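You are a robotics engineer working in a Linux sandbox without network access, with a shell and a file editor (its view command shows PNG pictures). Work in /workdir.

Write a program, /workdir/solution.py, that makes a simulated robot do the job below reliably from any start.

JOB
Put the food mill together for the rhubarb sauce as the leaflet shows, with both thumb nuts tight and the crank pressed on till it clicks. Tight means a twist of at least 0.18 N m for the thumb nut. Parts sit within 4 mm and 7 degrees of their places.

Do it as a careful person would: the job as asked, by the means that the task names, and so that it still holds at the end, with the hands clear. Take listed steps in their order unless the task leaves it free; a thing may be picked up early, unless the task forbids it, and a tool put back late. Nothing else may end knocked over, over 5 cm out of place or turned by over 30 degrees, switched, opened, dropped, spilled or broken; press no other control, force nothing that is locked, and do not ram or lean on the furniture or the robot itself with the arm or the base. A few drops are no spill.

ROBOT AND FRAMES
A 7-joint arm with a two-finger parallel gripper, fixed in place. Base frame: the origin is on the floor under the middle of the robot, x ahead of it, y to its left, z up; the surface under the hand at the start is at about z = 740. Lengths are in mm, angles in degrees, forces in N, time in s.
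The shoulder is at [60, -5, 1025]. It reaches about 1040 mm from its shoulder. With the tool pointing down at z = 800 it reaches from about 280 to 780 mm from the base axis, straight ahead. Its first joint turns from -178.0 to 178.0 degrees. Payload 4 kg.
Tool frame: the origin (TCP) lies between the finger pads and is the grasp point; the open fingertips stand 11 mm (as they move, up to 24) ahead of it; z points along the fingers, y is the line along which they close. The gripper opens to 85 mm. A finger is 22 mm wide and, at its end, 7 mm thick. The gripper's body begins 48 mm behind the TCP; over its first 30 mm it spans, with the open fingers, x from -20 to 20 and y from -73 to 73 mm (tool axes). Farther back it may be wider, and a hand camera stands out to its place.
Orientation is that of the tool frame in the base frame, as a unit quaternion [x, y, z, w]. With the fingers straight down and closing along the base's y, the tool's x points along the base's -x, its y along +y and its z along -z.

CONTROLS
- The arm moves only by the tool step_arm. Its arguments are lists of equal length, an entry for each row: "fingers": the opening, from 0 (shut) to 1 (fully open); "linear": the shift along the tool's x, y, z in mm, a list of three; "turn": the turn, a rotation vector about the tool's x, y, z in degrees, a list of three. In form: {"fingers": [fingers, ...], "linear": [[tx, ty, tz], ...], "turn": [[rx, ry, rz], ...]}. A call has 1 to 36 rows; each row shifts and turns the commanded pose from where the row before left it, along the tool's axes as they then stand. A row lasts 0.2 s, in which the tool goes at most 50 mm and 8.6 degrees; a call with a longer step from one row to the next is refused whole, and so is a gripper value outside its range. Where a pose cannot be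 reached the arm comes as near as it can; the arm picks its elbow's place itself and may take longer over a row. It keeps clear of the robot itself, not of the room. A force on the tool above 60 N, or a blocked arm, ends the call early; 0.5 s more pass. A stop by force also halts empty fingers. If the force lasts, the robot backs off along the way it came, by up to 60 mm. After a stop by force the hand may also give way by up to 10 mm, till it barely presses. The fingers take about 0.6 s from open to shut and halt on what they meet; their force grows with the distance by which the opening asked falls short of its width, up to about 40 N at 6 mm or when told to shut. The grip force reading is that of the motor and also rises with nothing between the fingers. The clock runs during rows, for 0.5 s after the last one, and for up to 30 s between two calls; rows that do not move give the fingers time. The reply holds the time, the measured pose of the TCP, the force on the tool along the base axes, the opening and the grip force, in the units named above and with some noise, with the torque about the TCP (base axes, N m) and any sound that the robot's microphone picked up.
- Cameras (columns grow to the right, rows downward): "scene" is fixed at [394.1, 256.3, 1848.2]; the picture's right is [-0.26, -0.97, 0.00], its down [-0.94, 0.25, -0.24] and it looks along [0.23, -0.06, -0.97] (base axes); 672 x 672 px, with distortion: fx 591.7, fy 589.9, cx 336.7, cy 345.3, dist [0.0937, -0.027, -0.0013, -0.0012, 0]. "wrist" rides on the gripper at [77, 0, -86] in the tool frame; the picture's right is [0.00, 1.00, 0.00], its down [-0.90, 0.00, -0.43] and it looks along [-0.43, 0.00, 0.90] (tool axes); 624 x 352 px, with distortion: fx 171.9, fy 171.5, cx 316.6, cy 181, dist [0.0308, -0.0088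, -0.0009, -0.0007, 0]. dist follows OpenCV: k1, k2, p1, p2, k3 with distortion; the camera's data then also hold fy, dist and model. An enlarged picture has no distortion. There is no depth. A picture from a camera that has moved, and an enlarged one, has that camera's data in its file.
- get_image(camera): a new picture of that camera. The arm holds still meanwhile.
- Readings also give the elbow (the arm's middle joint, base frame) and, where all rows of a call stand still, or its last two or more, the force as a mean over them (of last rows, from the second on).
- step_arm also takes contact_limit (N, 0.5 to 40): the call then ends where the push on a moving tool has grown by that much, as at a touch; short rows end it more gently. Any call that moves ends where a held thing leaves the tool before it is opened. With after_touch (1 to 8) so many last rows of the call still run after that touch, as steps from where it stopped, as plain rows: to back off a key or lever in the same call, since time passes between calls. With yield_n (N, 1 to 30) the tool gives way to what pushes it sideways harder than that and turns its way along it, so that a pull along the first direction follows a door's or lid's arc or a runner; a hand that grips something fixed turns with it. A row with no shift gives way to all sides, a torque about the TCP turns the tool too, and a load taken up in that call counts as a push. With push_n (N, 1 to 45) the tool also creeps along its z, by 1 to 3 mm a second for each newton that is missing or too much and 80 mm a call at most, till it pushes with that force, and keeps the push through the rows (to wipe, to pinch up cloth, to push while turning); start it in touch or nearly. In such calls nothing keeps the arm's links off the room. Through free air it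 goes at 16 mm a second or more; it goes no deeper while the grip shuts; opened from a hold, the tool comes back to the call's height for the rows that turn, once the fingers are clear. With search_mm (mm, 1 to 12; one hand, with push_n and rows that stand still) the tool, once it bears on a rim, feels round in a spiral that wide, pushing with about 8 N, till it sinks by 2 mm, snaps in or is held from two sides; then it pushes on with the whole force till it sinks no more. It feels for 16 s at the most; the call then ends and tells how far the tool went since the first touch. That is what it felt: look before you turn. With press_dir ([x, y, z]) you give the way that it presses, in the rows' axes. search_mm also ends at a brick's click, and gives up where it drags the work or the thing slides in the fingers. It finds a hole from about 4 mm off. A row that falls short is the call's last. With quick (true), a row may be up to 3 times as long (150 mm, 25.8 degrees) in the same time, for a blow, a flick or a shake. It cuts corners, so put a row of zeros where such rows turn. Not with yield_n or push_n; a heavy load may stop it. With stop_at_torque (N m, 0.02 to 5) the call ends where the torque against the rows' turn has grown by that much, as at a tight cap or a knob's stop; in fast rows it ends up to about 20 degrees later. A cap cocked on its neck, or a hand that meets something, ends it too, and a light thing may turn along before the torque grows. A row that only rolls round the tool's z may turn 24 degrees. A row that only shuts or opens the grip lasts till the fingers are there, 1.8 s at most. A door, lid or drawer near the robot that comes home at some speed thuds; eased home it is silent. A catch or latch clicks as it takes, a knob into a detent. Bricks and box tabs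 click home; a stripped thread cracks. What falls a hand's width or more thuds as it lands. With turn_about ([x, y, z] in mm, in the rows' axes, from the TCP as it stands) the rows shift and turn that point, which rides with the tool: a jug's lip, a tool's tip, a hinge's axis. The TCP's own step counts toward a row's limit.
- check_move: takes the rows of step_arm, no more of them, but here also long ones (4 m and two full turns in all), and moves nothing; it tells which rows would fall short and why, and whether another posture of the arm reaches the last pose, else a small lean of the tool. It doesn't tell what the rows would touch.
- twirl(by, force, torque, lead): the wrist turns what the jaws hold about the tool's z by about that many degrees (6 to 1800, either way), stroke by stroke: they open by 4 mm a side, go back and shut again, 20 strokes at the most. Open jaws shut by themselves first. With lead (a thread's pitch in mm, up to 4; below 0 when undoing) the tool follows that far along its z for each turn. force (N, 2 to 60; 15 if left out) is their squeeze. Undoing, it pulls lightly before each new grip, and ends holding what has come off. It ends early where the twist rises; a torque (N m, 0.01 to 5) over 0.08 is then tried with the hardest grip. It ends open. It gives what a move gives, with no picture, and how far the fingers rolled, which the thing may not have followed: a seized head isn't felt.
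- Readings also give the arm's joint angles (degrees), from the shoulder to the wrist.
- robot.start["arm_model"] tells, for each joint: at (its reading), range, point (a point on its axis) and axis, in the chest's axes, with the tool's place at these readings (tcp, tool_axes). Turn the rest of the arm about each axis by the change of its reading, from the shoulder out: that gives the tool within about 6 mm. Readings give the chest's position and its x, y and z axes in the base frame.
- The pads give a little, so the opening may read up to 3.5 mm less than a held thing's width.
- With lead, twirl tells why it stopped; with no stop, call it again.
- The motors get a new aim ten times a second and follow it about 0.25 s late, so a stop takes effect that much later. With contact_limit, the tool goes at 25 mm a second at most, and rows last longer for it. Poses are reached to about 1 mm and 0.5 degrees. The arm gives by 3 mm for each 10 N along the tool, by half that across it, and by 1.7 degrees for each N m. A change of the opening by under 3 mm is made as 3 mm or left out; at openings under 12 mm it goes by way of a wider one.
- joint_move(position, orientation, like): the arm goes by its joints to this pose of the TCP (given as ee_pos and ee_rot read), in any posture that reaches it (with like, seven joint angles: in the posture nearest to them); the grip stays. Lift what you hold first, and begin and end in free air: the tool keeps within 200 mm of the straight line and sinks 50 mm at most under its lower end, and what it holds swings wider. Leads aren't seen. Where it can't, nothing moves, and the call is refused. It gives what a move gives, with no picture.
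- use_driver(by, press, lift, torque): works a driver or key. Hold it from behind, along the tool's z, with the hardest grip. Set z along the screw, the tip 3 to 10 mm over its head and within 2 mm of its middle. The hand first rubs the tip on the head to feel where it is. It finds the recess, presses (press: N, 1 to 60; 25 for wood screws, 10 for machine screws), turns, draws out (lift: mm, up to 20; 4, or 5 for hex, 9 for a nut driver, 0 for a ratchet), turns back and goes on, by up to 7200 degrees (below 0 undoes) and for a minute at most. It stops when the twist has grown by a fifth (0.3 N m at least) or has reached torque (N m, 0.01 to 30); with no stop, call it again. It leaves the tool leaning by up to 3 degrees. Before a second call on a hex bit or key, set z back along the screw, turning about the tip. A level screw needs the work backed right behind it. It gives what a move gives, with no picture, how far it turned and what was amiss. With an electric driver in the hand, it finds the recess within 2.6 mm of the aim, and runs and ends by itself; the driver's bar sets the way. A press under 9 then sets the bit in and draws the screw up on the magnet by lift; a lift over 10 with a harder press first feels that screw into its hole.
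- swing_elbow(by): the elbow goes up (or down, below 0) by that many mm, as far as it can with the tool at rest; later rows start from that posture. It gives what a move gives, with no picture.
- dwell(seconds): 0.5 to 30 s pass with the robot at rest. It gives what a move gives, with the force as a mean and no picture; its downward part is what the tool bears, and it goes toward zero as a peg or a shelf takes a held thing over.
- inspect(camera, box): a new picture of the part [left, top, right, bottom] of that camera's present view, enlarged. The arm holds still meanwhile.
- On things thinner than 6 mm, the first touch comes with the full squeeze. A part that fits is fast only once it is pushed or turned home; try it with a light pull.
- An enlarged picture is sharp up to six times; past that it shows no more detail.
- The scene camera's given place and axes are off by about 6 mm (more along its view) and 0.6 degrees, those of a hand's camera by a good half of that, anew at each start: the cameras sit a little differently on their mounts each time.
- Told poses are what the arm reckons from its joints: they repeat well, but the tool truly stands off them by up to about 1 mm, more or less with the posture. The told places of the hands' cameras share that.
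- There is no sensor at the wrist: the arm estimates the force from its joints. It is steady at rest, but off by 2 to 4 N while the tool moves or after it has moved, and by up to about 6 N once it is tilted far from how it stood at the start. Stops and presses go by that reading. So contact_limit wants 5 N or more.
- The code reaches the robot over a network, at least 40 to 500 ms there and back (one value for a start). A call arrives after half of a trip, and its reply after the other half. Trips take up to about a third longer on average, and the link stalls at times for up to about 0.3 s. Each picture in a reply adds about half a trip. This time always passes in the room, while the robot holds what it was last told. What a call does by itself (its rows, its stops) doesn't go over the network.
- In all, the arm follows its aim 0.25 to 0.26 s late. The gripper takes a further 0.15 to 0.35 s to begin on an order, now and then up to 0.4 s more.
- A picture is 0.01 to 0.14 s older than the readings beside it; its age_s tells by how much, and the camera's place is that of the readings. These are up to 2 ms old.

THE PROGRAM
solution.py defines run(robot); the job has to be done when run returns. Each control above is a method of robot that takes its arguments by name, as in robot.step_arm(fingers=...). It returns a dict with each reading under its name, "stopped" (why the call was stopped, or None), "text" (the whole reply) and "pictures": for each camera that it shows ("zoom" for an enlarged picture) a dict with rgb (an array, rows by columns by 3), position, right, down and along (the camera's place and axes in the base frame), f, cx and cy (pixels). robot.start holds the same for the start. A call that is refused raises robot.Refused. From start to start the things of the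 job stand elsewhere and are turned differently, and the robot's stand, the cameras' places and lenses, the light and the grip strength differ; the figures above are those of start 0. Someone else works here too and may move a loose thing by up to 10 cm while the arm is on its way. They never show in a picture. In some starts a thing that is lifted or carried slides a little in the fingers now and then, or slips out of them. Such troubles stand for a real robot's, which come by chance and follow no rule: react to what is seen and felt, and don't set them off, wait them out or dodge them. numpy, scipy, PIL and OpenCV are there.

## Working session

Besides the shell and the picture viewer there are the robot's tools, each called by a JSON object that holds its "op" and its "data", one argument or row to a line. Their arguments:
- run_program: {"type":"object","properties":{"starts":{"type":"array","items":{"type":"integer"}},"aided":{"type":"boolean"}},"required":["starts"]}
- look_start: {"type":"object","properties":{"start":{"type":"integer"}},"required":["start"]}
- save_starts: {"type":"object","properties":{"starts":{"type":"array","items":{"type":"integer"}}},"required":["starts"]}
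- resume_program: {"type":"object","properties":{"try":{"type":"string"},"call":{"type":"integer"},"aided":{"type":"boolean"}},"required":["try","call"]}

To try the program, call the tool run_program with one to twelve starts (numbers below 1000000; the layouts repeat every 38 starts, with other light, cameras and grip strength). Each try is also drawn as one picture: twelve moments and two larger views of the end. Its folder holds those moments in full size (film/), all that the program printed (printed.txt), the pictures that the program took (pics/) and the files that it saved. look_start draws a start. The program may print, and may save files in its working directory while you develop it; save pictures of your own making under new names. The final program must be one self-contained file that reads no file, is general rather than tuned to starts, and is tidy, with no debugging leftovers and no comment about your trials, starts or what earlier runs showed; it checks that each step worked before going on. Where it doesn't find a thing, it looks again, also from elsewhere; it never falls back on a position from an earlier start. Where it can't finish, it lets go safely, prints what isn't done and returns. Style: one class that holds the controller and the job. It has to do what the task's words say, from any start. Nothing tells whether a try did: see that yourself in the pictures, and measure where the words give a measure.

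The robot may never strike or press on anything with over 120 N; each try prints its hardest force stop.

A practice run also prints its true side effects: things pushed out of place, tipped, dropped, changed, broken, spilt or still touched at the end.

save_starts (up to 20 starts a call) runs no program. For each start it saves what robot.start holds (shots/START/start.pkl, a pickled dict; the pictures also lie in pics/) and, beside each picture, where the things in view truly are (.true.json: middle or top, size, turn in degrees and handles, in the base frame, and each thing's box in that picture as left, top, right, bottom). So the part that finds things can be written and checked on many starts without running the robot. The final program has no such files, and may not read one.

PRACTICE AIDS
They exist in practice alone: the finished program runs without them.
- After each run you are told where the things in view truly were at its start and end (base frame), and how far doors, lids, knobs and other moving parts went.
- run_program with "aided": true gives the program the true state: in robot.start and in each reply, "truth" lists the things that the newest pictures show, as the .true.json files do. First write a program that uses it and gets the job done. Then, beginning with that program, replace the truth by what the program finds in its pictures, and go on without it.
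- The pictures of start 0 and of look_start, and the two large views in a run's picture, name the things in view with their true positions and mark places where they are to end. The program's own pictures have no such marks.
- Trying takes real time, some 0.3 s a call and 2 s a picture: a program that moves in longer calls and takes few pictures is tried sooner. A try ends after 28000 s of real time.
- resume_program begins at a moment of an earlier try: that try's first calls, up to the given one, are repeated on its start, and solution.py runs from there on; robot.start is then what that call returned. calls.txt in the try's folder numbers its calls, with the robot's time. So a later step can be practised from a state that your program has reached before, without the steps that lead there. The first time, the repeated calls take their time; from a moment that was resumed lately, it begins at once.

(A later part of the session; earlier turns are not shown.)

```bash
cd /workdir && ls && wc -l src/*.py && cat build.sh && cat dev/tail.py
```

```text
__pycache__
build.sh
dev
mont.py
pics
runs
shots
show.py
solution.py
src
start0
t.png
  147 src/a_head.py
  109 src/b_shape.py
  142 src/c_parts.py
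  241 src/d_vision.py
  113 src/e_grips.py
  115 src/f_find.py
  886 src/g_mill.py
 1753 total
#!/bin/bash
# usage: build.sh [state first last]
cd /workdir; cat src/*.py dev/tail.py > solution.py
if [ -n "$1" ]; then echo "RESUME=('$1',$2,$3)" >> solution.py; else echo "RESUME=None" >> solution.py; fi
python -m py_compile solution.py


# ======== dev harness
import pickle,time,os,sys
np.set_printoptions(suppress=True,precision=2,linewidth=200)
KINDS={k.name:k for k in (STAND,BOWL,LEG,PAN,DISC,PADDLE,SPRING,BRIDGE,NUT,CRANK,PARTS_BOARD,PAN_BOARD,LEAFLET)}
T0=time.time(); EXTRA=True
say=print
LOG=open('log.txt','w',buffering=1)
def print(*a):
    say(*a,file=LOG)
    if str(a[0]).startswith(('Setback','Not done','The food')): say(SPY[0].n,str(a[0])[:90])
def P6(T): return np.r_[T[:3,3],rotvec(T)]
SPY=[]
class Spy:
    def __init__(s,r): s.r=r; s.n=0; s.start=r.start; s.Refused=r.Refused; s.truth=[]; s.known=[]; s.see(r.start); SPY.append(s)
    def see(s,o):
        if not o.get('truth'): return
        s.truth=o['truth']
        for t in s.truth:
            if all(k['name']!=t['name'] or norm(np.subtract(k['centre'],t['centre']))>6 for k in s.known):
                if s.n and norm(np.subtract(t['centre'],s.pos))>75: print(f'  ~{s.n} truth new',t['name'],t['centre'],t['yaw'],t['tilt'])
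                s.known.append(t)
    def __getattr__(s,name):
        def f(**k):
            fr=sys._getframe(1)
            while fr.f_code.co_name in('follow','glide'): fr=fr.f_back
            try: o=getattr(s.r,name)(**k)
            except s.Refused as e: print('  #REFUSED',name,e,np.round(k.get('like',0))); raise
            s.n+=1; s.pos=o.get('ee_pos',vars(s).get('pos',[0,0,0]))
            if name=='inspect': s.see(o)
            elif 'ft_torque' in o: s.tq=vars(s).get('tq',[])[-20:]+[(name[0],o['ft_torque'][2],o['ee_rot'])]
            if name not in('inspect','dwell','get_image','check_move') or 'heard' in o['text']:
                ex=[l[:70] for l in o['text'].split('\n') if not l.startswith(('clock','ee_','contact_f','ft_t','width','gripper_f','joint','elbow','chest','mean f'))]
                print(f"  #{s.n} {fr.f_code.co_name} t{o.get('clock',0):.0f} p{o.get('ee_pos')} F{o.get('contact_force')} w{o.get('width')} g{o.get('gripper_force')} q{[round(a) for a in o.get('joint angles',[])]}".replace(', ',','),*[f'{a[:4]}={b}' for a,b in k.items() if not isinstance(b,list)],*ex)
            return o
        return f
_fit=fit
FITS=[]
def fit(kind,T,views,*a,**k):
    r=_fit(kind,T,views,*a,**k)
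    if sys._getframe(1).f_code.co_name!='recognise': FITS.append((kind,T,views,r)); del FITS[:-30]
    return r
def draw(v,kind,T):
    im=v.rgb[:,:,::-1].copy(); _,px,_=outline_in(v,kind.shape,T,v.others)
    for u in px: cv2.circle(im,(int(u[0]*8),int(u[1]*8)),5,(0,255,0),-1,cv2.LINE_AA,3)
    return im
def packed(v): return Record(**vars(v)|dict(fields={},rgb=cv2.imencode('.png',v.rgb)[1],others=[(solid(o.cones,o.boxes),P) for o,P in v.others]))
_calibrate=calibrate
def calibrate(views,T):
    pickle.dump(([(packed(v),P) for v,P in views],T),open(f'v/{SPY[0].n:04d}_cal.pkl','wb'))
    r=_calibrate(views,T); print('@ cal',r and {k:P6(v) for k,v in r.items()}); return r
class Dev(FoodMill):
    def __init__(s,robot,state=None):
        os.makedirs('v',exist_ok=True)
        if state: s.robot=Spy(robot); s.reply=robot.start; s.load_state('/workdir/runs/'+state)
        else: super().__init__(Spy(robot))
    def true(s,kind,T):
        tr=[t for t in s.robot.truth if t['name'].endswith(kind.name)]
        if not tr: return ''
        c=apply(T,kind.middle+(9*Y if kind is PAN else 0)); t=min(tr,key=lambda t:norm(c-t['centre']))
        return f" err {(c-t['centre']).round(1)} ttilt {t['tilt']} tyaw {t['yaw']:.0f}"
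    def report(s,tag,last=False):
        if not FITS: return
        kind,T0_,views,(T,share)=FITS[-1] if last else max(FITS,key=lambda f:f[3][1])
        print(f'@{s.robot.n} {tag} {kind.name} share {share:.2f} at',apply(T,kind.middle).round(1),f'tilt {tilt_of(T):.1f} yaw {bearing(T[:3,0]):.1f} moved',np.round(mismatch(kind,T,FITS[0][1]),1),s.true(kind,T))
        for i,v in enumerate(views[:2]): cv2.imwrite(f'v/{s.robot.n:04d}_{tag}_{kind.name.split()[-1]}{i}.jpg',draw(v,kind,T))
        pickle.dump((kind.name,FITS[0][1],T,s.tool,[packed(v) for v in views],s.robot.truth),open(f'v/{s.robot.n:04d}_{tag}.pkl','wb'))
    def save(s,tag):
        d={k:v for k,v in vars(s).items() if k not in('robot','things','held')}
        d['things']=[Record(**vars(t)|dict(kind=t.kind.name,views=[],step=[i for i,x in enumerate(STEPS) if x is getattr(t,'step',0)])) for t in s.things]; d['held']=[i for i,t in enumerate(s.things) if t is s.held]; d['refuted']=[]
        pickle.dump(d,open(f'state_{s.robot.n}.pkl','wb')); print(f'== {tag} call {s.robot.n} rt {time.time()-T0:.0f} cpu {time.process_time():.0f}')
    def load_state(s,f):
        d=pickle.load(open(f,'rb')); vars(s).update(d); s.shunned=[]; s.robot.n=int(f.split('_')[-1][:-4]); s.robot.pos=s.reply['ee_pos']
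        for t in s.things: t.kind=KINDS[t.kind]; t.step=STEPS[t.step[0]] if t.step else None
        s.held=s.things[d['held'][0]] if d['held'] else None
    def do_step(s,step):
        s.save('begin %d %s'%([x is step for x in STEPS].index(True),step.kind.name)); super().do_step(step)
    def tiles(s,camera):
        t=list(super().tiles(camera)); pickle.dump([packed(v) for v in t],open(f'v/{s.robot.n:04d}_tiles.pkl','wb')); return t
    def survey(s,*a):
        super().survey(*a); FITS.clear()
        print(f'@{s.robot.n} survey',*[f"{t.kind.name.split()[-1]} {t.merit:.2f} {apply(t.T,t.kind.middle)[:2].round().astype(int)} t{tilt_of(t.T):.0f};" for t in s.things if not t.fitted or t.kind is STAND])
    def rise(s):
        if sys._getframe(1).f_code.co_name=='take': s.report('pre',True); FITS.clear()
        super().rise()
    def stroke(s,nut,start,angle):
        s.robot.tq=[]
        r=super().stroke(nut,start,angle); tr=''; raw=' '.join(f"{t:.2f}" for n,t,q in s.robot.tq[-4:])
        if r>.1 and s.robot.truth:
            s.robot.inspect(camera='wrist',box=[200,100,420,300]); tr=[(t['centre'],t['yaw']) for t in s.robot.truth if 'bridge' in t['name'] or 'nut' in t['name'] and norm(nut.T[:3,3]-t['centre'])<30]
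        print(f'@{s.robot.n} stroke {angle:.0f} total {nut.turned:.0f} took {r:.2f} lean {180-tilt_of(start):.0f}',tr,raw); return r
def _wrap(name,last):
    def f(s,*a,**k):
        FITS.clear()
        try: return getattr(FoodMill,name)(s,*a,**k)
        finally:
            s.report(name.split('_')[-1],last); FITS.clear()
            if name=='see_hold' and s.held: print('   in hand vs plan',P6(pose(-14*Z)@s.in_hand@s.held.grip.G@pose(14*Z)),'pitch',s.held.grip.pitch,'bite',s.held.grip.bite,f'lean {180-tilt_of(s.tool):.0f}')
    setattr(Dev,name,f)
for _n,_l in (('measure',0),('see_hold',0),('check_mill',0),('take',1)): _wrap(_n,_l)
def run(robot):
    if not RESUME: return Dev(robot).assemble()
    m=Dev(robot,RESUME[0])
    for st in STEPS[RESUME[1]:RESUME[2]]:
        if not m.persist(m.do_step,st): break
```

```bash
cd /workdir && sed -n 1,420p src/g_mill.py
```

```text
# ---------------------------------------------------------------- the controller and the job

class FoodMill:
    """Finds the parts, plans holds and paths, and assembles the mill.  A step that goes wrong raises
    RuntimeError; it is then begun anew from what the cameras show."""

    def __init__(self, robot):
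        self.robot, self.reply = robot, robot.start
        self.aim, self.asked_opening = self.tool, 85.0
        self.lenses = robot.start["pictures"]
        self.wrist_mount = inv(self.tool) @ self.camera_pose(self.lenses["wrist"])
        self.corrections = {"wrist": np.eye(4), "scene": np.eye(4)}
        self.things, self.refuted, self.shunned = [], [], []
        self.held, self.in_hand = None, None
        self.wall, self.clicked = -320.0, False

    # ------------------------------------------------------------ what stands where

    def fitted(self, kind):
        return [t for t in self.things if t.kind is kind and t.fitted]

    def loose(self, kind):
        return [t for t in self.things if t.kind is kind and not t.fitted and t is not self.held]

    def doubtful(self):
        """The tall loose parts that were only faintly seen."""
        return [t for t in self.loose(LEG) + self.loose(PADDLE) if not t.sure]

    def forget(self, *things):
        self.things = [t for t in self.things if all(t is not other for other in things)]

    @property
    def mill(self):
        """The part by which the whole mill is best seen."""
        return (self.fitted(BRIDGE) or self.fitted(PAN) or self.fitted(STAND))[0]

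    def move_mill(self, D):
        for thing in self.things:
            if thing.fitted:
                thing.T = D @ thing.T

    def places(self, step):
        """The poses that the step's part may take; in a far mill the bridge must point somewhat at the robot."""
        base = self.fitted(step.base)[0].T
        if step.base is not STAND:
            base = pose(base[:3, 3], rotvec(self.fitted(PAN)[0].T))
        poses, span = [base @ pose(step.at, yaw * Z) for yaw in step.yaws], (base[:3, 3] - SHOULDER) * [1, 1, 0]
        return [T for T in poses if step.kind is not PAN or norm(span) < 665 or abs(T[:3, 0] @ unit(span)) > 0.3]

    # ------------------------------------------------------------ moving

    @property
    def tool(self):
        return pose(self.reply["ee_pos"], Rotation.from_quat(self.reply["ee_rot"]).as_rotvec(degrees=True))

    @property
    def opening(self):
        return float(np.clip(self.reply["width"], 0, 85))

    def note(self, reply, aim):
        """Takes in the reply to a move that was to end at aim; tells why it stopped early, if it did."""
        self.reply = reply
        self.clicked |= any(sound in str(reply.get("heard")) for sound in ("snap", "click"))
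        self.aim = self.tool if reply["stopped"] or aim is None else aim
        return reply["stopped"]

    def follow(self, poses, **options):
        """One row for each pose."""
        pivot = pose(options.get("turn_about", (0, 0, 0)))
        for first in range(0, len(poses), 36):
            chunk = poses[first:first + 36]
            steps = [inv(A @ pivot) @ B @ pivot for A, B in zip([self.aim] + chunk, chunk)]
            stopped = self.note(self.robot.step_arm(
                fingers=[self.asked_opening / 85] * len(steps), linear=[D[:3, 3].round(4).tolist() for D in steps],
                turn=[rotvec(D).round(4).tolist() for D in steps], **options), chunk[-1])
            if stopped:
                return stopped
        return None

    def glide(self, goal, speed=100.0, **options):
        """Goes straight to the goal at speed mm a second."""
        D = inv(self.aim) @ goal
        n = int(max(norm(D[:3, 3]) / (0.2 * speed), norm(rotvec(D)) / 8)) + 1
        return self.follow([between(self.aim, goal, (i + 1) / n) for i in range(n)], **options)

    def set_fingers(self, opening):
        self.asked_opening = float(opening)
        self.follow([self.aim] * 2)

    def obstacles(self, without=None):
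        """Points all over the things; a doubtful one is given a wide berth."""
        clouds = [apply(t.T, t.kind.shape.cloud) for t in self.things if t is not without and t is not self.held]
        clouds += [WIDE_BERTH + apply(t.T, t.kind.middle) * [1, 1, 0] for t in self.doubtful()]
        points = np.concatenate(clouds + [np.zeros((1, 3))])
        return Record(points=np.asfortranarray(points, np.float32), tree=cKDTree(points))

    def load(self):
        return apply(self.in_hand, self.held.kind.shape.cloud[::3]) if self.held else None

    def clearance(self, T, opening, obstacles, load=None):
        """The least gap, up to 35, between the room and the hand at T with the points load in it."""
        gripper = hand(round(opening))
        corners = np.r_[apply(T, np.r_[gripper.cloud, CAMERA_BOX.cloud]), [wrist_of(T) - 70 * Y]]
        A = inv(T).astype(np.float32)
        x, y, z = points = A[:3, :3] @ obstacles.points.T + A[:3, 3:]
        near = points[:, (np.abs(x - 20) < 115) & (np.abs(y) < 110) & (np.abs(z + 130) < 190)].T
        gap = min(35, *corners.min(0)[1:] - [self.wall, TABLE], box_gap(np.r_[gripper.boxes, CAMERA_BOX.boxes], near))
        if load is not None:
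            points = apply(T, load)
            gap = min(gap, points[:, 2].min() - TABLE, *obstacles.tree.query(points, distance_upper_bound=35)[0])
        return gap

    def raised(self, T, level):
        """T lifted to the level, away from a near wall, and drawn in toward the shoulder as far as that takes."""
        lift = max(level - T[2, 3], 0)
        room = min(T[1, 3] - 30, wrist_of(T)[1]) - self.wall
        T = shifted(T, [0, np.clip(110 - room, 0, max(lift - 24, 0) / 2), lift])
        for _ in range(40):
            span = wrist_of(T) - SHOULDER
            if posture(T) is not None or norm(span[:2]) < 300:
                break
            T = shifted(T, -8 * unit(span * [1, 1, 0]))
        return T

    def route(self, goal):
        """Poses that lead to the goal through free air when the joints go evenly from one to the next."""
        obstacles, load = self.obstacles(), self.load()
        ends = [(T[:3, 3], self.clearance(T, self.opening, obstacles, load)) for T in (self.tool, goal)]

        def free(A, qa, B, qb):
            offset = A[:3, 3] - tool_at(qa)[:3, 3]
            for s in spread(max(np.abs(qb - qa).max() * 3, norm(B[:3, 3] - A[:3, 3])), 14):
                T = shifted(tool_at(qa + s * (qb - qa)), (1 - s) * offset)
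                need = min(margin, *[gap - 3 + margin / 200 * norm(T[:3, 3] - at) for at, gap in ends])
                if self.clearance(T, self.opening, obstacles, load) < need:
                    return False
            return True

        def ladder(T, q):
            rungs = [self.raised(T, level) for level in range(840, 1200, 50) if level > T[2, 3] + 15]
            rungs.append(self.raised(pose([520, 60, 1100], rotvec(T)), 1110))
            return [(T, q)] + [(P, up) for P in rungs if (up := posture(P)) is not None and free(T, q, P, up)]

        start, end = (self.tool, np.array(self.reply["joint angles"])), (goal, posture(goal))
        if end[1] is None:
            raise RuntimeError("the hand cannot reach there")
        for margin in (25 if self.held else 33, 15, 8):
            if free(*start, *end):
                return [goal]
            pairs = itertools.product(ladder(*start), ladder(*end))
            for a, b in sorted(pairs, key=lambda pair: sum((T[2, 3] - TABLE) ** 2 for T, _ in pair)):
                if free(*a, *b):
                    return [T for T, _ in (a, b) if T is not start[0] and T is not goal] + [goal]
        raise RuntimeError("no free way for the hand")

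    def swing(self, T, q):
        """Goes by the joints to the pose T in the posture q, in halves where the way bends much or is refused.
        A part is carried slowly, row by row."""
        now = np.array(self.reply["joint angles"])
        A, half, B = (tool_at(now + s * (q - now)) for s in (0, 0.5, 1))
        if norm((half - (A + B) / 2)[:3, 3]) > 40 or self.held and np.abs(q - now).max() > 90:
            self.swing(half, (now + q) / 2)
            return self.swing(T, q)
        rows = int(max(norm((B - A)[:3, 3]) / 16, np.abs(q - now).sum() / 8))
        if self.held and rows > 1:
            errors = inv(A) @ self.aim, inv(B) @ T
            poses = [tool_at(now + s * (q - now)) @ between(*errors, s) for s in np.linspace(0, 1, rows + 2)[1:]]
            if stopped := self.follow(poses):
                raise RuntimeError(stopped)
        try:
            stopped = self.note(self.robot.joint_move(
                position=T[:3, 3].tolist(), orientation=Rotation.from_matrix(T[:3, :3]).as_quat().tolist(),
                like=q.tolist()), T)
        except self.robot.Refused:
            stopped = self.glide(T, contact_limit=15)
        left = np.abs(q - self.reply["joint angles"]).max()
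        if stopped or norm(T[:3, 3] - self.tool[:3, 3]) > 10 or left > max(40, 0.8 * np.abs(q - now).max()):
            raise RuntimeError(stopped or "the arm did not get there")

    def travel(self, goal):
        for T in self.route(goal):
            self.swing(T, posture(T))
        self.note(self.robot.dwell(seconds=0.5), self.aim)

    def rise(self):
        """Takes the hand straight up till it and its load are in free air."""
        obstacles, load = self.obstacles(), self.load()
        poses = []
        for height in range(8, 130, 8):
            poses.append(self.raised(self.aim, self.aim[2, 3] + height) if height > 16 else shifted(self.aim, height * Z))
            if height > 30 and self.clearance(poses[-1], self.opening, obstacles, load) > 16:
                break
        if stopped := self.follow(poses):
            raise RuntimeError(stopped)

    def park(self):
        """Takes the arm out of the scene camera's way."""
        high = self.raised(self.tool, 1000)
        if self.tool[2, 3] < 980 and posture(high) is not None:
            self.travel(high)
        self.travel(pose([40, 340, 1060], 95 * Z) @ spin(180, X))

    # ------------------------------------------------------------ looking

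    @staticmethod
    def camera_pose(picture):
        return frame(picture["position"], picture["down"], picture["along"])

    def eye(self, camera, tool=None):
        told = (self.camera_pose(self.lenses[camera]) if camera == "scene"
                else (self.tool if tool is None else tool) @ self.wrist_mount)
        return told @ self.corrections[camera]

    def enlarge(self, camera, low, high):
        picture = self.robot.inspect(camera=camera, box=[int(v) for v in (*low, *high)])["pictures"]["zoom"]
        return Record(rgb=picture["rgb"], T=self.camera_pose(picture) @ self.corrections[camera], f=picture["f"],
                      centre=np.array([picture["cx"], picture["cy"]]), camera=camera, fields={},
                      doubt=0.25 if camera == "wrist" else 1.5, others=[(hand(round(self.opening)), self.tool)])

    def zoom(self, camera, points, margin):
        """An enlarged view of the points with a margin round them."""
        lens = self.lenses[camera]
        local = apply(inv(self.eye(camera)), np.reshape(points, (-1, 3)))
        flat = np.clip(local / np.maximum(local[:, 2:], 20), -2, 2) * [1, 1, 0] + Z
        matrix = np.array([[lens["f"], 0, lens["cx"]], [0, lens.get("fy", lens["f"]), lens["cy"]], Z])
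        pixels = cv2.projectPoints(flat, 0 * Z, 0 * Z, matrix, np.array(lens.get("dist", [0] * 5), float))[0][:, 0]
        pad, size = margin * lens["f"] / max(local[:, 2].mean(), 20), lens["rgb"].shape[1::-1]
        low, high = np.clip(pixels.min(0) - pad, 0, size), np.clip(pixels.max(0) + pad, 0, size)
        if (high - low).min() < 8:
            raise RuntimeError(f"the {camera} camera cannot see there")
        return self.enlarge(camera, low, high)

    def tiles(self, camera):
        """Enlarged views that together cover what the camera sees of the work area."""
        lens = self.lenses[camera]
        size = np.array(lens["rgb"].shape[1::-1])
        whole = Record(T=self.eye(camera), f=lens["f"], centre=np.array([lens["cx"], lens["cy"]]))
        for cell in itertools.product(range(4), repeat=2):
            low, high = (np.clip(np.add(cell, k) * size / 4 + 4 * k - 2, 0, size) for k in (0, 1))
            ground = on_level(whole, list(itertools.product(*zip(low, high))), BOARD)
            if (ground.max(0) > WORK_AREA[0] - 1).all() and (ground.min(0) < WORK_AREA[1] + 1).all():
                yield self.enlarge(camera, low, high)

    def find(self, kind, count, tiles, plan):
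        """The likeliest things of this kind in the pictures; a place that has misled before counts for less."""
        def merit(thing):
            return thing.merit - 0.2 * sum(t.kind is kind and mismatch(kind, t.T, thing.T)[0] < 15 for t in self.refuted)

        return sorted(candidates(kind, tiles, plan, count, self.loose(PAN_BOARD)), key=merit, reverse=True)[:count]

    def find_setting(self, tiles, plan):
        """Finds the leaflet, the two boards, the wall beside them, and the stand."""
        for leaflet in self.find(LEAFLET, 1, tiles, plan):
            self.forget(*self.loose(LEAFLET))
            self.things.append(leaflet)
            strike_out(plan, apply(leaflet.T, LEAFLET.shape.cloud), 14)
        boards = sorted(self.find(PARTS_BOARD, 2, tiles, plan), key=lambda t: t.T[1, 3])
        if len(boards) == 2 and boards[1].T[1, 3] - boards[0].T[1, 3] > 400:
            self.forget(*self.loose(PARTS_BOARD), *self.loose(PAN_BOARD))
            for thing, kind in zip(boards, (PARTS_BOARD, PAN_BOARD)):
                thing.kind, thing.T = kind, fit(kind, levelled(thing.T, TABLE), thing.views,
                                                (20, 20, 0.01, 0.001, 0.001, 2), (25, 15, 10, 5, 3, 2, 1.2))[0]
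            self.things += boards
            self.wall = boards[0].T[1, 3] - 300
        for seen in self.find(STAND, 1, tiles, plan):
            if not self.fitted(STAND):
                seen.fitted = True
                self.things.append(seen)
            old = self.fitted(STAND)[0].T
            new = pose([*seen.T[:2, 3], old[2, 3]], rotvec(old)) @ spin(wrap(rotvec(inv(old) @ seen.T)[2], 120))
            if seen.sure and max(mismatch(STAND, new, old)) > 4:
                self.move_mill(new @ inv(old))

    def survey(self, camera="scene", only=None):
        """Looks over the table for all the things that are not yet in the mill, or for one kind only."""
        if camera == "scene":
            self.park()
        tiles = list(self.tiles(camera))
        plan = plan_view(tiles)
        if only is None:
            self.find_setting(tiles, plan)
        ground = on_level(plan, np.argwhere(plan.open[::5, ::5])[:, ::-1] * 5, BOARD)
        covered = hidden(hand(round(self.opening)), *(apply(inv(self.tool), p) for p in (ground, plan.T[:3, 3])))
        for parts_board in self.loose(PARTS_BOARD):
            covered |= (np.abs(ground - parts_board.T[:3, 3] - TABLE_MIDDLE) > TABLE_REACH).any(1)
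        strike_out(plan, ground[covered], 4)
        for thing in self.things:
            if thing.fitted or thing.kind is LEAFLET or only and thing.kind is not only and thing.kind.radius < 150:
                strike_out(plan, apply(thing.T, thing.kind.shape.cloud), 14 if thing.kind is LEAFLET else 5)
        for kind, count in INVENTORY:
            old = self.loose(kind)
            count += len(old) - sum(t.kind is kind for t in self.things)
            for pan_board in self.loose(PAN_BOARD) if kind is NUT else ():
                strike_out(plan, apply(pan_board.T, HOLDERS + 10 * Z), 10)
            if count and (only or kind) is kind:
                found = self.find(kind, count, tiles, plan)
                found += [t for t in old if all(mismatch(kind, t.T, new.T)[0] > 35 for new in found)]
                self.forget(*old)
                for thing in found[:count]:
                    self.things.append(thing)
                    strike_out(plan, apply(thing.T, kind.shape.cloud), 4)

    def spot(self, kind):
        """A loose part of this kind; if none is known it is sought with the scene camera, then with the hand's."""
        if not self.loose(kind):
            self.survey()
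        for x, y in ((430, 420), (600, 330), (600, -20), (430, -20)):
            if not self.loose(kind):
                self.travel(pose([x, y, 1060], -12 * Y) @ spin(180, X))
                self.survey("wrist", kind)
        if not self.loose(kind):
            raise RuntimeError(f"the {kind.name} is nowhere to be seen")
        return self.loose(kind)[0]

    def screens(self, part, eye, tool):
        """The things that may stand between the eye and the part, with their poses."""
        middle, out = apply(part.T, part.kind.middle), []
        for thing in self.things:
            T = tool @ self.in_hand if thing is self.held else thing.T
            aside = norm(np.cross(apply(T, thing.kind.middle) - middle, unit(eye - middle)))
            if thing is not part and thing.kind.radius < 150 and aside < thing.kind.radius + part.kind.radius:
                out.append((thing.kind.shape, T))
        return out

    def view_of(self, part, camera="wrist", margin=12):
        least = (45 if camera == "scene" else 30) - part.kind.radius
        view = self.zoom(camera, apply(part.T, part.kind.shape.cloud[::5]), max(margin, least))
        view.others += self.screens(part, view.T[:3, 3], self.tool)
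        return view

    def outlook(self, part):
        """A pose of the hand that shows much of the part, from another side than its views so far."""
        kind, obstacles, load = part.kind, self.obstacles(), self.load()
        middle = apply(part.T, kind.middle)
        base = pose(middle, bearing(middle - SHOULDER) * Z)
        ahead, options = 85 + 0.9 * kind.radius + (2 * self.held.kind.radius if self.held else 0), []
        for lean, roll, aside in itertools.product((0, 15, 30, 45), range(-135, 136, 45), (-0.4, 0, 0.4)):
            T = base @ spin(-lean, Y) @ spin(roll) @ spin(180, X) @ pose([-45 - 50 * bool(self.held), aside * ahead, -ahead])
            q = posture(T)
            if q is not None:
                sight = self.eye("wrist", T)[:3, 3] - middle
                apart = min([angle_between(sight, v.T[:3, 3] - middle) for v in part.views], default=35)
                options.append((0.5 * lean + np.abs(q - self.reply["joint angles"]).max() / 8 + 3 * max(32 - apart, 0)
                                + abs(angle_between(sight, Z) - 20), T))
        best = (np.inf, None)
        for cost, T in sorted(options, key=lambda option: option[0]):
            if cost < best[0] and self.clearance(T, self.opening, obstacles, load) > 20:
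                eye = self.eye("wrist", T)[:3, 3]
                seen = len(contours(kind.shape, part.T, eye, self.screens(part, eye, T))[0])
                cost += 100 * (1 - seen / len(contours(kind.shape, part.T, eye)[0]))
                best = min(best, (cost, T), key=lambda option: option[0])
        if best[1] is None:
            raise RuntimeError(f"no place from which to look at the {kind.name}")
        return best[1]

    def look_at(self, *parts, anew=False):
        """Takes two views of each of the parts, which stand close together, with the hand's camera;
        with anew, from other sides than the last time."""
        for part in parts:
            part.views = part.views if anew else []
        for _ in range(2):
            self.travel(self.outlook(parts[0]))
            for part in parts:
                part.views.append(self.view_of(part))
        for part in parts:
            part.views = part.views[-2:]

    def measure(self, part, search=False, level=False):
        """The part's pose in its views, or None if it is not there.  With search, every way in which it
        may lie is tried; with level, it is known to stand upright at its old height."""
        kind, middle = part.kind, apply(part.T, part.kind.middle)
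        slack = (10, 10, 1 if kind is STAND else 0.02, 0.02, 0.02, 10) if level else (10,) * 6

        def best_of(guesses):
            return best_fit(fit(kind, levelled(T, part.T[2, 3]) if level else T, part.views, slack, reaches)
                            for T in guesses for reaches in ((6, 5, 4, 3, 2, 1.2, 0.8), (2, 1.5, 1, 0.8)))

        T, share = best_of([part.T])
        for turns, enough in ((rest_turns, 0.75 if kind.radius > 20 else 1), (all_turns, kind.proof * (not part.fitted))):
            if search and share < enough:
                T, share = best_of([T] + [guess for view in part.views
                                          for guess, _ in recognise(kind, view, middle, turns(kind), 14)])
        if tilt_of(T) < (7 if kind.radius < 20 else 1.5):
            T = with_axis(T @ pose(kind.middle), Z) @ pose(-kind.middle)
        return T if share > kind.proof else None

    def verify(self, part):
        """Measures a loose part from close by; tells whether it is there, and forgets it if it is not."""
        self.look_at(part)
        T = self.measure(part, search=True)
        self.forget(part)
        if T is None:
            self.refuted.append(part)
        else:
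            part.T, part.sure = T, True
            self.things.append(part)
        return T is not None

    def locate(self, kind):
        """A loose part of this kind, measured from close by, as are the doubtful things round it."""
        for _ in range(3):
            part = self.spot(kind)
            if self.verify(part):
                for other in self.doubtful():
                    if norm((other.T - part.T)[:2, 3]) < kind.radius + 130:
                        self.verify(other)
                return part
            self.survey()
        raise RuntimeError(f"the {kind.name} is not where it seems to be")

    def locate_mill(self):
        """Measures where the mill stands, and the paddle in it, which has some play."""
        for _ in range(3):
            if self.fitted(STAND):
                mill = self.mill
                self.look_at(mill, *self.fitted(PADDLE))
                T = self.measure(mill, search=True, level=True)
                if T is not None:
```

```bash
cd /workdir && sed -n 420,886p src/g_mill.py
```

```text
                if T is not None:
                    turn = wrap(rotvec(inv(mill.T) @ T)[2], mill.kind.period)
                    self.move_mill(with_axis(pose(T[:3, 3], rotvec(mill.T)), Z) @ spin(turn) @ inv(mill.T))
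                    for paddle in self.fitted(PADDLE):
                        if (T := self.measure(paddle, level=True)) is not None:
                            paddle.T = T
                    return
            self.survey()
        raise RuntimeError("the mill is not to be seen on its stand")

    def calibrate_cameras(self):
        """Works out how the cameras sit on their mounts, with the sieve's holes as the target."""
        self.survey()
        disc = self.spot(DISC)
        view, obstacles = self.view_of(disc, "scene"), self.obstacles()
        sightings = [(view, sight_disc(view, apply(disc.T, DISC.middle), 10)[0])]
        for roll, lean, at in ((135, 0, (20, 0, 200)), (70, 30, (40, 0, 130)), (45, 0, (20, 30, 100)),
                               (-45, 0, (20, 0, 90)), (-70, 30, (40, 0, 130)), (-135, 0, (20, -50, 160))):
            middle = apply(disc.T, DISC.middle)
            poses = [pose(middle, bearing(middle - SHOULDER) * Z) @ spin(-lean - more, Y) @ spin(roll) @ spin(180, X)
                     @ pose(-back * Z - at) for back in (0, 40) for more in (0, -10, 10, 20, 30)]
            poses = [T for T in poses if posture(T) is not None and self.clearance(T, self.opening, obstacles) > 30]
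            if poses:
                self.travel(poses[0])
                leeway = 70 if len(sightings) == 1 else 25
                view = self.view_of(disc, margin=leeway)
                T, share = sight_disc(view, middle, leeway)
                if len(sightings) == 1:
                    if share < 0.6:
                        self.refuted.append(disc)
                        raise RuntimeError("the sieve disc is not where it seems to be")
                    offset = (T - disc.T)[:3, 3] * [1, 1, 0]
                    for thing in self.things:
                        thing.T = shifted(thing.T, offset)
                    obstacles = self.obstacles()
                sightings.append((view, T))
        corrections = calibrate(sightings, disc.T)
        if corrections is None:
            raise RuntimeError("the views of the sieve disc do not agree")
        self.park()
        self.corrections, self.things = corrections, []

    def check_mill(self):
        """Looks from where the hand is whether the mill still stands where it stood, and follows the bridge,
        which creeps a little on the legs after a nut was tightened."""
        mill, view = self.mill, self.view_of(self.mill)
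        view.doubt = 0.01
        T, share = best_fit(fit(mill.kind, mill.T, [view], (5, 5, 0.01, 0.001, 0.001, 3), reaches)
                            for reaches in ((5, 3, 2, 1.2, 0.8), (1.5, 1, 0.8)))
        unmoved = share > 0.4 and max(mismatch(mill.kind, T, mill.T)) < 2.5
        if unmoved and share > 0.55 and mill.kind is BRIDGE:
            self.move_mill(T @ inv(mill.T))
        return unmoved

    def holding(self):
        return self.opening > max(self.held.grip.width - 7, 1.0)

    def see_hold(self):
        """Makes sure that the part is in the fingers, and measures how it sits there; tells whether it could."""
        part, kind = self.held, self.held.kind
        if not self.holding():
            raise RuntimeError(f"the {kind.name} is not in the fingers")
        part.T = self.tool @ self.in_hand
        view, pads, small = self.view_of(part), self.tool @ pose(14 * Z), kind.radius < 20
        view.doubt = 0.01
        if kind is BOWL or kind is PAN:
            slack = (0.1, 1, 2, 4, 6, 3)
        else:
            slack = (0.03, 0.05, 2, 0.2, 0.3 if small else 6, 1)
        starts = [shifted(pads @ spin(swing, Y) @ inv(pads) @ part.T, -slide * Z)
                  for slide in range(0, 9 if small else 17, 4) for swing in ([0] if small else [0, -8, 8])]
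        fits = [fit(kind, T, [view], slack, (3, 2, 1.2, 0.8, 0.5), part.T, pads) for T in starts]
        T, share = max(fits, key=lambda pair: pair[1] + 0.02 * (pair is fits[0]))
        if share > 0.45:
            part.T, self.in_hand = T, inv(self.tool) @ T
        return share > 0.45

    def check_hold(self):
        if not self.see_hold():
            name = self.held.kind.name
            self.set_down()
            raise RuntimeError(f"the {name} did not sit in the fingers as it should")

    # ------------------------------------------------------------ taking and setting down

    def ease(self, T, opening, retreat, obstacles, gap=0.8, roll=0):
        """The cost of working with the hand at T, rolling on by roll and leaving by retreat; inf where it cannot."""
        poses = [shifted(T, s * retreat) for s in (0, 0.25, 0.5, 1)]
        postures = [posture(P) for P in poses]
        if any(q is None for q in postures) or np.ptp(postures, axis=0).max() > 40 or postures[0][6] - roll < -165:
            return np.inf
        room = np.inf
        for P in poses:
            if (room := min(room, self.clearance(P, opening, obstacles))) < gap:
                return np.inf
        stretch = max(norm(wrist_of(P) - SHOULDER) for P in poses)
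        failures = sum(norm((T - P)[:3, 3]) < 20 and norm(rotvec(inv(P) @ T)) < 28 for P in self.shunned)
        return (lean_cost(T) + max(stretch - 705, 0) + 4 * max(3 - room, 0) + max(abs(postures[0][6]) - 110, 0) / 5
                + max(30 - postures[0][5], 0) + 60 * failures)

    def best_goal(self, goals, G, width, rise, obstacles, twists=(0,)):
        """The (cost, index) of the goal at which a part in the hold G is most easily set down and twisted."""
        best = (np.inf, None)
        for i, goal in enumerate(goals):
            cost = lean_cost(goal @ G)
            for twist in twists:
                if cost < best[0] - 1:
                    cost = max(cost, self.ease(goal @ spin(-twist) @ G, width + 12, rise * Z, obstacles,
                                               roll=1.3 * (max(twists) - twist)))
            if cost < best[0] - 1:
                best = (cost, i)
        return best

    def plan_hold(self, part, grips, goals, rise, twists=(0,)):
        """The easiest grip that takes the part from where it lies to one of the goals, or None."""
        kind, obstacles, placings = part.kind, self.obstacles(part), {}
        options = [(g.cost + lean_cost(T @ g.G) + lean_cost(goals[0] @ g.G), T, g)
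                   for T in like_poses(kind, part.T) for g in grips]
        best, ground = (np.inf, None, None), apply(part.T, kind.shape.cloud)[:, 2].min()
        for least, T, g in sorted(options, key=lambda option: option[0]):
            T, gripper = T @ g.G, hand(round(g.width + 6))
            if least >= best[0] - 1:
                break
            if (tilt_of(T) < 95 or apply(T, gripper.cloud)[:, 2].min() < ground - 1
                    or box_gap(gripper.boxes, apply(inv(g.G), kind.shape.cloud)) < 1.2):
                continue
            cost = g.cost + self.ease(T, g.width + 13, -45 * T[:3, 2], obstacles, 1.2)
            if cost < best[0]:
                G = g.G if kind.period else spin(-bearing(g.G[:3, 1])) @ g.G
                key = tuple(G.round(1).ravel())
                if key not in placings:
                    placings[key] = self.best_goal(goals, G, g.width, rise, obstacles, twists)[0]
                if cost + placings[key] < best[0]:
                    best = (cost + placings[key], T @ inv(G), Record(**vars(g) | {"G": G}))
        if best[2]:
            part.T = best[1]
        return best[2]

    def reach_for(self, kind, T):
        """Brings the open fingers round a part; a pose at which they meet something is shunned from then on."""
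        if self.glide(T, 25, contact_limit=9):
            self.shunned.append(T)
            self.glide(self.aim @ pose(-12 * Z), 25)
            raise RuntimeError(f"the hand met something on its way to the {kind.name}")

    def take(self, part, grip):
        """Grips and lifts the part.  A nut that was caught by the tips of its lobes would roll in the fingers,
        so it is taken again a little further round."""
        kind = part.kind
        self.set_fingers(grip.width + 13)
        self.travel(part.T @ grip.G @ pose(-45 * Z))
        view = self.view_of(part)
        view.doubt = 0.01
        T, share = fit(kind, part.T, [view], (1, 1, 0.03, 0.01, 0.01, 0.01), (2, 1.2, 0.8))
        if share < kind.proof - 0.1:
            raise RuntimeError(f"the {kind.name} is no longer where it was")
        part.T, obstacles = T, self.obstacles(part)
        others = [T @ spin(yaw) for yaw in (22, -11, 11, -22) if kind is NUT and tilt_of(T) < 15]
        for T in [T] + [P for P in others if self.ease(P @ grip.G, grip.width + 13, 30 * Z, obstacles) < np.inf]:
            if self.asked_opening == 0:
                self.set_fingers(grip.width + 13)
            self.reach_for(kind, T @ grip.G)
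            in_hand = inv(self.tool) @ T
            in_hand[1, 3] -= (in_hand @ grip.G)[1, 3]
            self.set_fingers(0)
            if self.opening < ACROSS_FLATS:
                break
        self.held, self.in_hand, part.grip, part.tries = part, in_hand, grip, 0
        self.rise()
        self.check_hold()

    def release(self):
        part = self.held
        if not part.fitted:
            part.T = self.tool @ self.in_hand
        self.set_fingers(part.grip.width + 12)
        self.held = None

    def let_go(self):
        kind = self.held.kind
        self.release()
        if kind is BOWL or kind is PAN:
            self.glide(self.aim @ pose(-45 * Z), 60)
        else:
            self.rise()

    def free_spots(self, part):
        """Points on the boards that are well away from edges and other things."""
        points = self.obstacles(part).points
        clutter = cKDTree(points[points[:, 2] > BOARD + 2, :2])
        grid = [[x, y, 8] for x in range(-100, 101, 25) for y in range(-80, 81, 20)]
        spots = np.reshape([apply(t.T, grid) for t in self.loose(PARTS_BOARD) + self.loose(PAN_BOARD)], (-1, 3))
        room = clutter.query(spots[:, :2])[0]
        cost = (np.abs(np.linalg.norm((spots - SHOULDER)[:, :2], axis=1) - 540) / 4 - np.minimum(room, 110)
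                + np.linalg.norm(spots - part.T[:3, 3], axis=1) / 20)
        chosen = []
        for i in np.argsort(cost):
            if room[i] > part.kind.radius + 15 and all(norm(spots[i] - other) > 90 for other in chosen):
                chosen.append(spots[i])
        return chosen[:3]

    def rests(self, part):
        """Lists of poses in which the part can be left on a board: upright, on its side with its top to the robot,
        or tilted as it is."""
        kind, spots = part.kind, self.free_spots(part)
        if not spots:
            raise RuntimeError(f"no room to set the {kind.name} down")
        upright = [(spot, spin(yaw)) for spot in spots for yaw in range(0, 360, 20)]
        lying = [(spot, spin(bearing(spot - SHOULDER) + yaw) @ side)
                 for spot in spots for yaw in (-15, -45, 15, -75) for side in side_turns(kind)]
        as_it_is = [(spot, turn @ pose(turn=rotvec(part.T))) for spot, turn in upright if tilt_of(part.T) > 20]
        return [[resting(kind, *pair) for pair in pairs] for pairs in (upright, lying, as_it_is) if pairs]

    def set_down(self):
        """Leaves the held part on a board; by feel alone if it cannot be seen how it sits in the fingers."""
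        part = self.held
        for goals in self.rests(part):
            index = self.best_goal(goals, part.grip.G, part.grip.width, 40, self.obstacles())[1]
            if index is not None:
                self.travel(shifted(goals[index], 35 * Z) @ inv(self.in_hand))
                for height, speed in ((5, 25), (-0.6, 6)) if self.see_hold() else ((0, 10),):
                    if self.glide(shifted(goals[index], height * Z) @ inv(self.in_hand), speed, contact_limit=7):
                        break
                return self.let_go()
        raise RuntimeError(f"no way to set the {part.kind.name} down")

    def pick(self, step):
        """Gets the step's part into a hold that suits its place, setting it down anew on the way if need be."""
        kind = step.kind
        for _ in range(5):
            part = self.locate(kind)
            grip = self.plan_hold(part, fitting_grips(kind), self.places(step), step.clear + 20, twists_of(kind))
            if grip:
                return self.take(part, grip)
            grips = (self.plan_hold(part, righting_grips(kind), goals, 40) for goals in self.rests(part))
            if not (grip := next(filter(None, grips), None)):
                break
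            self.take(part, grip)
            self.set_down()
        raise RuntimeError(f"no way to take hold of the {kind.name}")

    # ------------------------------------------------------------ the job

    def feel_in(self, seat, entry):
        """Lowers the hand to the seat, trying a little aside where the held part meets a rim;
        tells whether the part went in."""
        def gap():
            return (self.tool - seat)[2, 3]

        enough = np.clip(entry / 2, 2.5, 5)
        self.glide(shifted(seat, -2 * Z), 6, contact_limit=7)
        for aside in [0 * X] + [r * heading(a) for r in (1.2, 2.4) for a in (0, 180, 60, 240, 120, 300)]:
            if not enough < gap() < entry + 5 or not self.holding():
                break
            self.follow([shifted(seat, (gap() + 1.5) * Z), shifted(seat, (gap() + 2) * Z + aside)])
            self.glide(shifted(seat, aside - 2 * Z), 6, contact_limit=8)
        return gap() <= enough and self.holding()

    def catch_stud(self, seat):
        """Lowers the held nut in small circles, so that it finds the stud before its push can tip the pan;
        tells whether it bears on the stud, with neither of them pushed aside."""
        middle, in_hand = self.aim, self.in_hand
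        while (self.tool - middle)[2, 3] < 2:
            if (self.tool - seat)[2, 3] < -3.5:
                return False
            self.follow([shifted(middle, heading(a) - 0.7 * a / 360 * Z) for a in range(40, 361, 40)])
            middle = shifted(middle, -0.7 * Z)
        self.follow([middle] * 2)
        return self.see_hold() and norm((self.in_hand - in_hand)[:3, 3]) < 2 and self.check_mill()

    def insert(self, step):
        """Brings the held part over its place and lowers it in; a nut goes as far as the tip of its stud."""
        kind, grip = step.kind, self.held.grip
        index = self.best_goal(self.places(step), grip.G, grip.width, step.clear + 18, self.obstacles(), twists_of(kind))[1]
        if index is None:
            self.set_down()
            raise RuntimeError(f"this hold on the {kind.name} no longer suits its place")

        def over(height):
            return self.places(step)[index] @ pose(height * Z) @ inv(self.in_hand)

        self.travel(over(step.clear + 18))
        if not self.check_mill():
            self.locate_mill()
            self.travel(over(step.clear + 18))
        self.check_hold()
        self.glide(over(step.clear + 12), 25)
        self.clicked = False
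        blocked = self.glide(over(step.entry + 4), 20, contact_limit=8)
        if blocked or not (self.catch_stud(over(0)) if kind is NUT else self.feel_in(over(0), step.entry)):
            self.shunned.append(over(0))
            raise RuntimeError(f"the {kind.name} did not go in")
        self.held.T, self.held.fitted = self.places(step)[index], True

    def twist(self, axis, angle):
        """Turns the hand clockwise about the upright through the point axis, following the thread;
        gives the angle that it came to."""
        start, turns = self.aim, np.linspace(0, angle, int(abs(angle) / 8.4) + 2)[1:]
        self.follow([pose(axis - THREAD_PITCH * a / 360 * Z, -a * Z) @ pose(-axis) @ start for a in turns],
                    turn_about=apply(inv(start), axis).round(3).tolist())
        return -rotvec(self.aim @ inv(start))[2]

    def start_thread(self, nut):
        """Gives the held nut its first twist, and leaves it on the stud."""
        axis = (self.aim @ self.in_hand)[:3, 3]
        nut.turned = self.twist(axis, max(twists_of(NUT)))
        self.release()
        self.twist(axis, -nut.turned)
        self.rise()

    def stroke(self, nut, start, angle):
        """One turn of a nut and back.  Gives the twist that it took: the fall in torque as the fingers open."""
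        def torque():
            lever = np.cross(axis - self.reply["ee_pos"], self.reply["contact_force"]) / 1000
            return self.reply["ft_torque"][2] - lever[2]

        axis = nut.T[:3, 3]
        if norm((self.tool - start)[:2, 3]) > 0.9 or not np.allclose(self.aim, start, atol=0.01):
            self.swing(start, posture(start))
        self.set_fingers(21 if angle > 45 else 0)
        if self.opening < 22.6 and self.reply["gripper_force"] < 5 or self.opening < 18:
            raise RuntimeError("the thumb nut is not between the fingers")
        angle = self.twist(axis, angle)
        nut.turned += angle
        loaded = torque()
        self.set_fingers(37)
        taken = loaded - torque()
        self.twist(axis, -angle)
        return taken

    def plan_strokes(self, nut):
        """The pose from which the hand turns the nut, and how far it can turn from there."""
        obstacles, goals = self.obstacles(nut), [nut.T @ spin(yaw) for yaw in range(0, 360, 15)]
        for sweep in (120, 90, 60):
            plans = [(*self.best_goal(goals, g.G, 25, 30, obstacles, range(0, sweep + 1, 30)), g)
                     for g in stem_grips(10 * Z, 25, (5, 2), 40, [0])]
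            _, index, grip = min(plans, key=lambda plan: plan[0] + plan[2].cost)
            if index is not None:
                return goals[index] @ grip.G, sweep
        raise RuntimeError("no way to turn the thumb nut")

    def tighten(self, nut, level):
        """Runs the nut down to the level in long strokes, then goes on in short ones till it takes the full twist."""
        nut.T = pose([*nut.T[:2, 3], level])
        start, sweep = self.plan_strokes(nut)
        self.set_fingers(37)
        self.travel(shifted(start, 30 * Z))
        self.reach_for(NUT, start)
        taken, hard = 0, 0
        for _ in range(THREAD_TURNS * 360 // sweep + 30):
            left = THREAD_TURNS * 360 - nut.turned
            taken = self.stroke(nut, start, min(14 + 4 * hard, 40) if taken > SEATED else np.clip(left, 30, sweep))
            hard += taken > SEATED and left < sweep
            if taken > TIGHT - 0.01 * np.clip(hard - 3, 0, 6):
                return self.rise()
        raise RuntimeError("the thumb nut does not come tight")

    def press(self, crank):
        """Presses on the crank's hub with the shut fingers, harder and harder, till it clicks."""
        obstacles = self.obstacles()
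        poses = [crank.T @ g.G @ pose(9 * np.sign(g.pitch) * X) for g in stem_grips(18 * Z, 0, [0], 20, range(0, 360, 30))]
        cost, T = min(((self.ease(shifted(T, 4 * Z), 0, 26 * Z, obstacles), T) for T in poses), key=lambda pair: pair[0])
        if cost == np.inf:
            raise RuntimeError("no way to press on the crank")
        self.set_fingers(0)
        self.travel(shifted(T, 30 * Z))
        self.glide(shifted(T, 3 * Z), 25, contact_limit=8)
        while not self.clicked and self.reply["contact_force"][2] < 48 and self.tool[2, 3] > T[2, 3] - 12:
            if self.glide(shifted(self.aim, -2 * Z), 10):
                break
        self.rise()
        if not self.clicked:
            raise RuntimeError("the crank did not click")

    def confirm(self, part, goals):
        """Looks whether the part sits at one of the goals."""
        kind = part.kind
        part.T = min(goals, key=lambda goal: norm(rotvec(inv(goal) @ part.T)))
        for anew in (False, True):
            self.look_at(part, anew=anew)
            if (T := self.measure(part)) is not None or (T := self.measure(part, search=True)) is not None:
                break
        else:
            self.forget(part)
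            raise RuntimeError(f"the {kind.name} is not to be seen in its place")
        distance, angle = mismatch(kind, T, part.T)
        if kind is NUT:
            distance = norm((T - part.T)[:2, 3]) - 2
        part.fitted = distance < 3.8 and angle < (6.5 if kind.radius > 20 else 20)
        if kind is not BRIDGE or not part.fitted:
            part.T = T
        if not part.fitted:
            raise RuntimeError(f"the {kind.name} does not sit right")

    def do_step(self, step):
        kind = step.kind
        if self.held and self.held.tries > 1:
            self.set_down()
        self.locate_mill()
        part = next((t for t in self.fitted(kind) if t.step is step), None)
        if not part:
            if not self.held:
                self.pick(step)
            part = self.held
            part.step, part.tries, part.turned = step, part.tries + 1, 0
            self.insert(step)
            if kind is NUT:
                self.start_thread(part)
            else:
                self.let_go()
        sunk = THREAD_PITCH * min(part.turned / 360, THREAD_TURNS)
        self.confirm(part, [shifted(T, -sunk * Z) for T in self.places(step)])
        if kind is NUT:
            level = self.places(step)[0][2, 3] - THREAD_PITCH * THREAD_TURNS - 0.5
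            self.tighten(part, level)
            self.confirm(part, [part.T])
            if part.T[2, 3] > level + 2:
                part.turned = 360 * (THREAD_TURNS - (part.T[2, 3] - level - 1) / THREAD_PITCH)
                raise RuntimeError("the thumb nut is not down on the bridge")
        if kind is CRANK and not self.clicked:
            self.press(part)
            self.confirm(part, self.places(step))

    def recover(self):
        """Frees the hand after something went wrong, and looks where things are if a part was lost."""
        if self.held and self.held.fitted:
            self.release()
        lost = self.held and not self.holding()
        if lost:
            self.forget(self.held)
            self.held = None
        if not self.held and self.asked_opening < self.opening - 1:
            self.set_fingers(min(self.opening + 12, 85))
        self.rise()
        if lost:
            self.survey()

    def persist(self, action, *arguments):
        """Tries the action a few times; tells whether it came off."""
        for attempt in range(6):
            try:
                if attempt:
                    self.recover()
                action(*arguments)
                return True
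            except (RuntimeError, self.robot.Refused) as trouble:
                print(f"Setback: {trouble}")
        return False

    def withdraw(self):
        if self.held:
            self.set_down()
        self.park()

    def assemble(self):
        to_do = list(STEPS)
        if all(self.persist(action) for action in (self.calibrate_cameras, self.survey, self.locate_mill)):
            while to_do and self.persist(self.do_step, to_do[0]):
                to_do.pop(0)
        if to_do:
            self.persist(self.recover)
        self.persist(self.withdraw)
        print("Not done: " + ", ".join(s.kind.name for s in to_do) if to_do else "The food mill is put together.")


def run(robot):
    FoodMill(robot).assemble()
```

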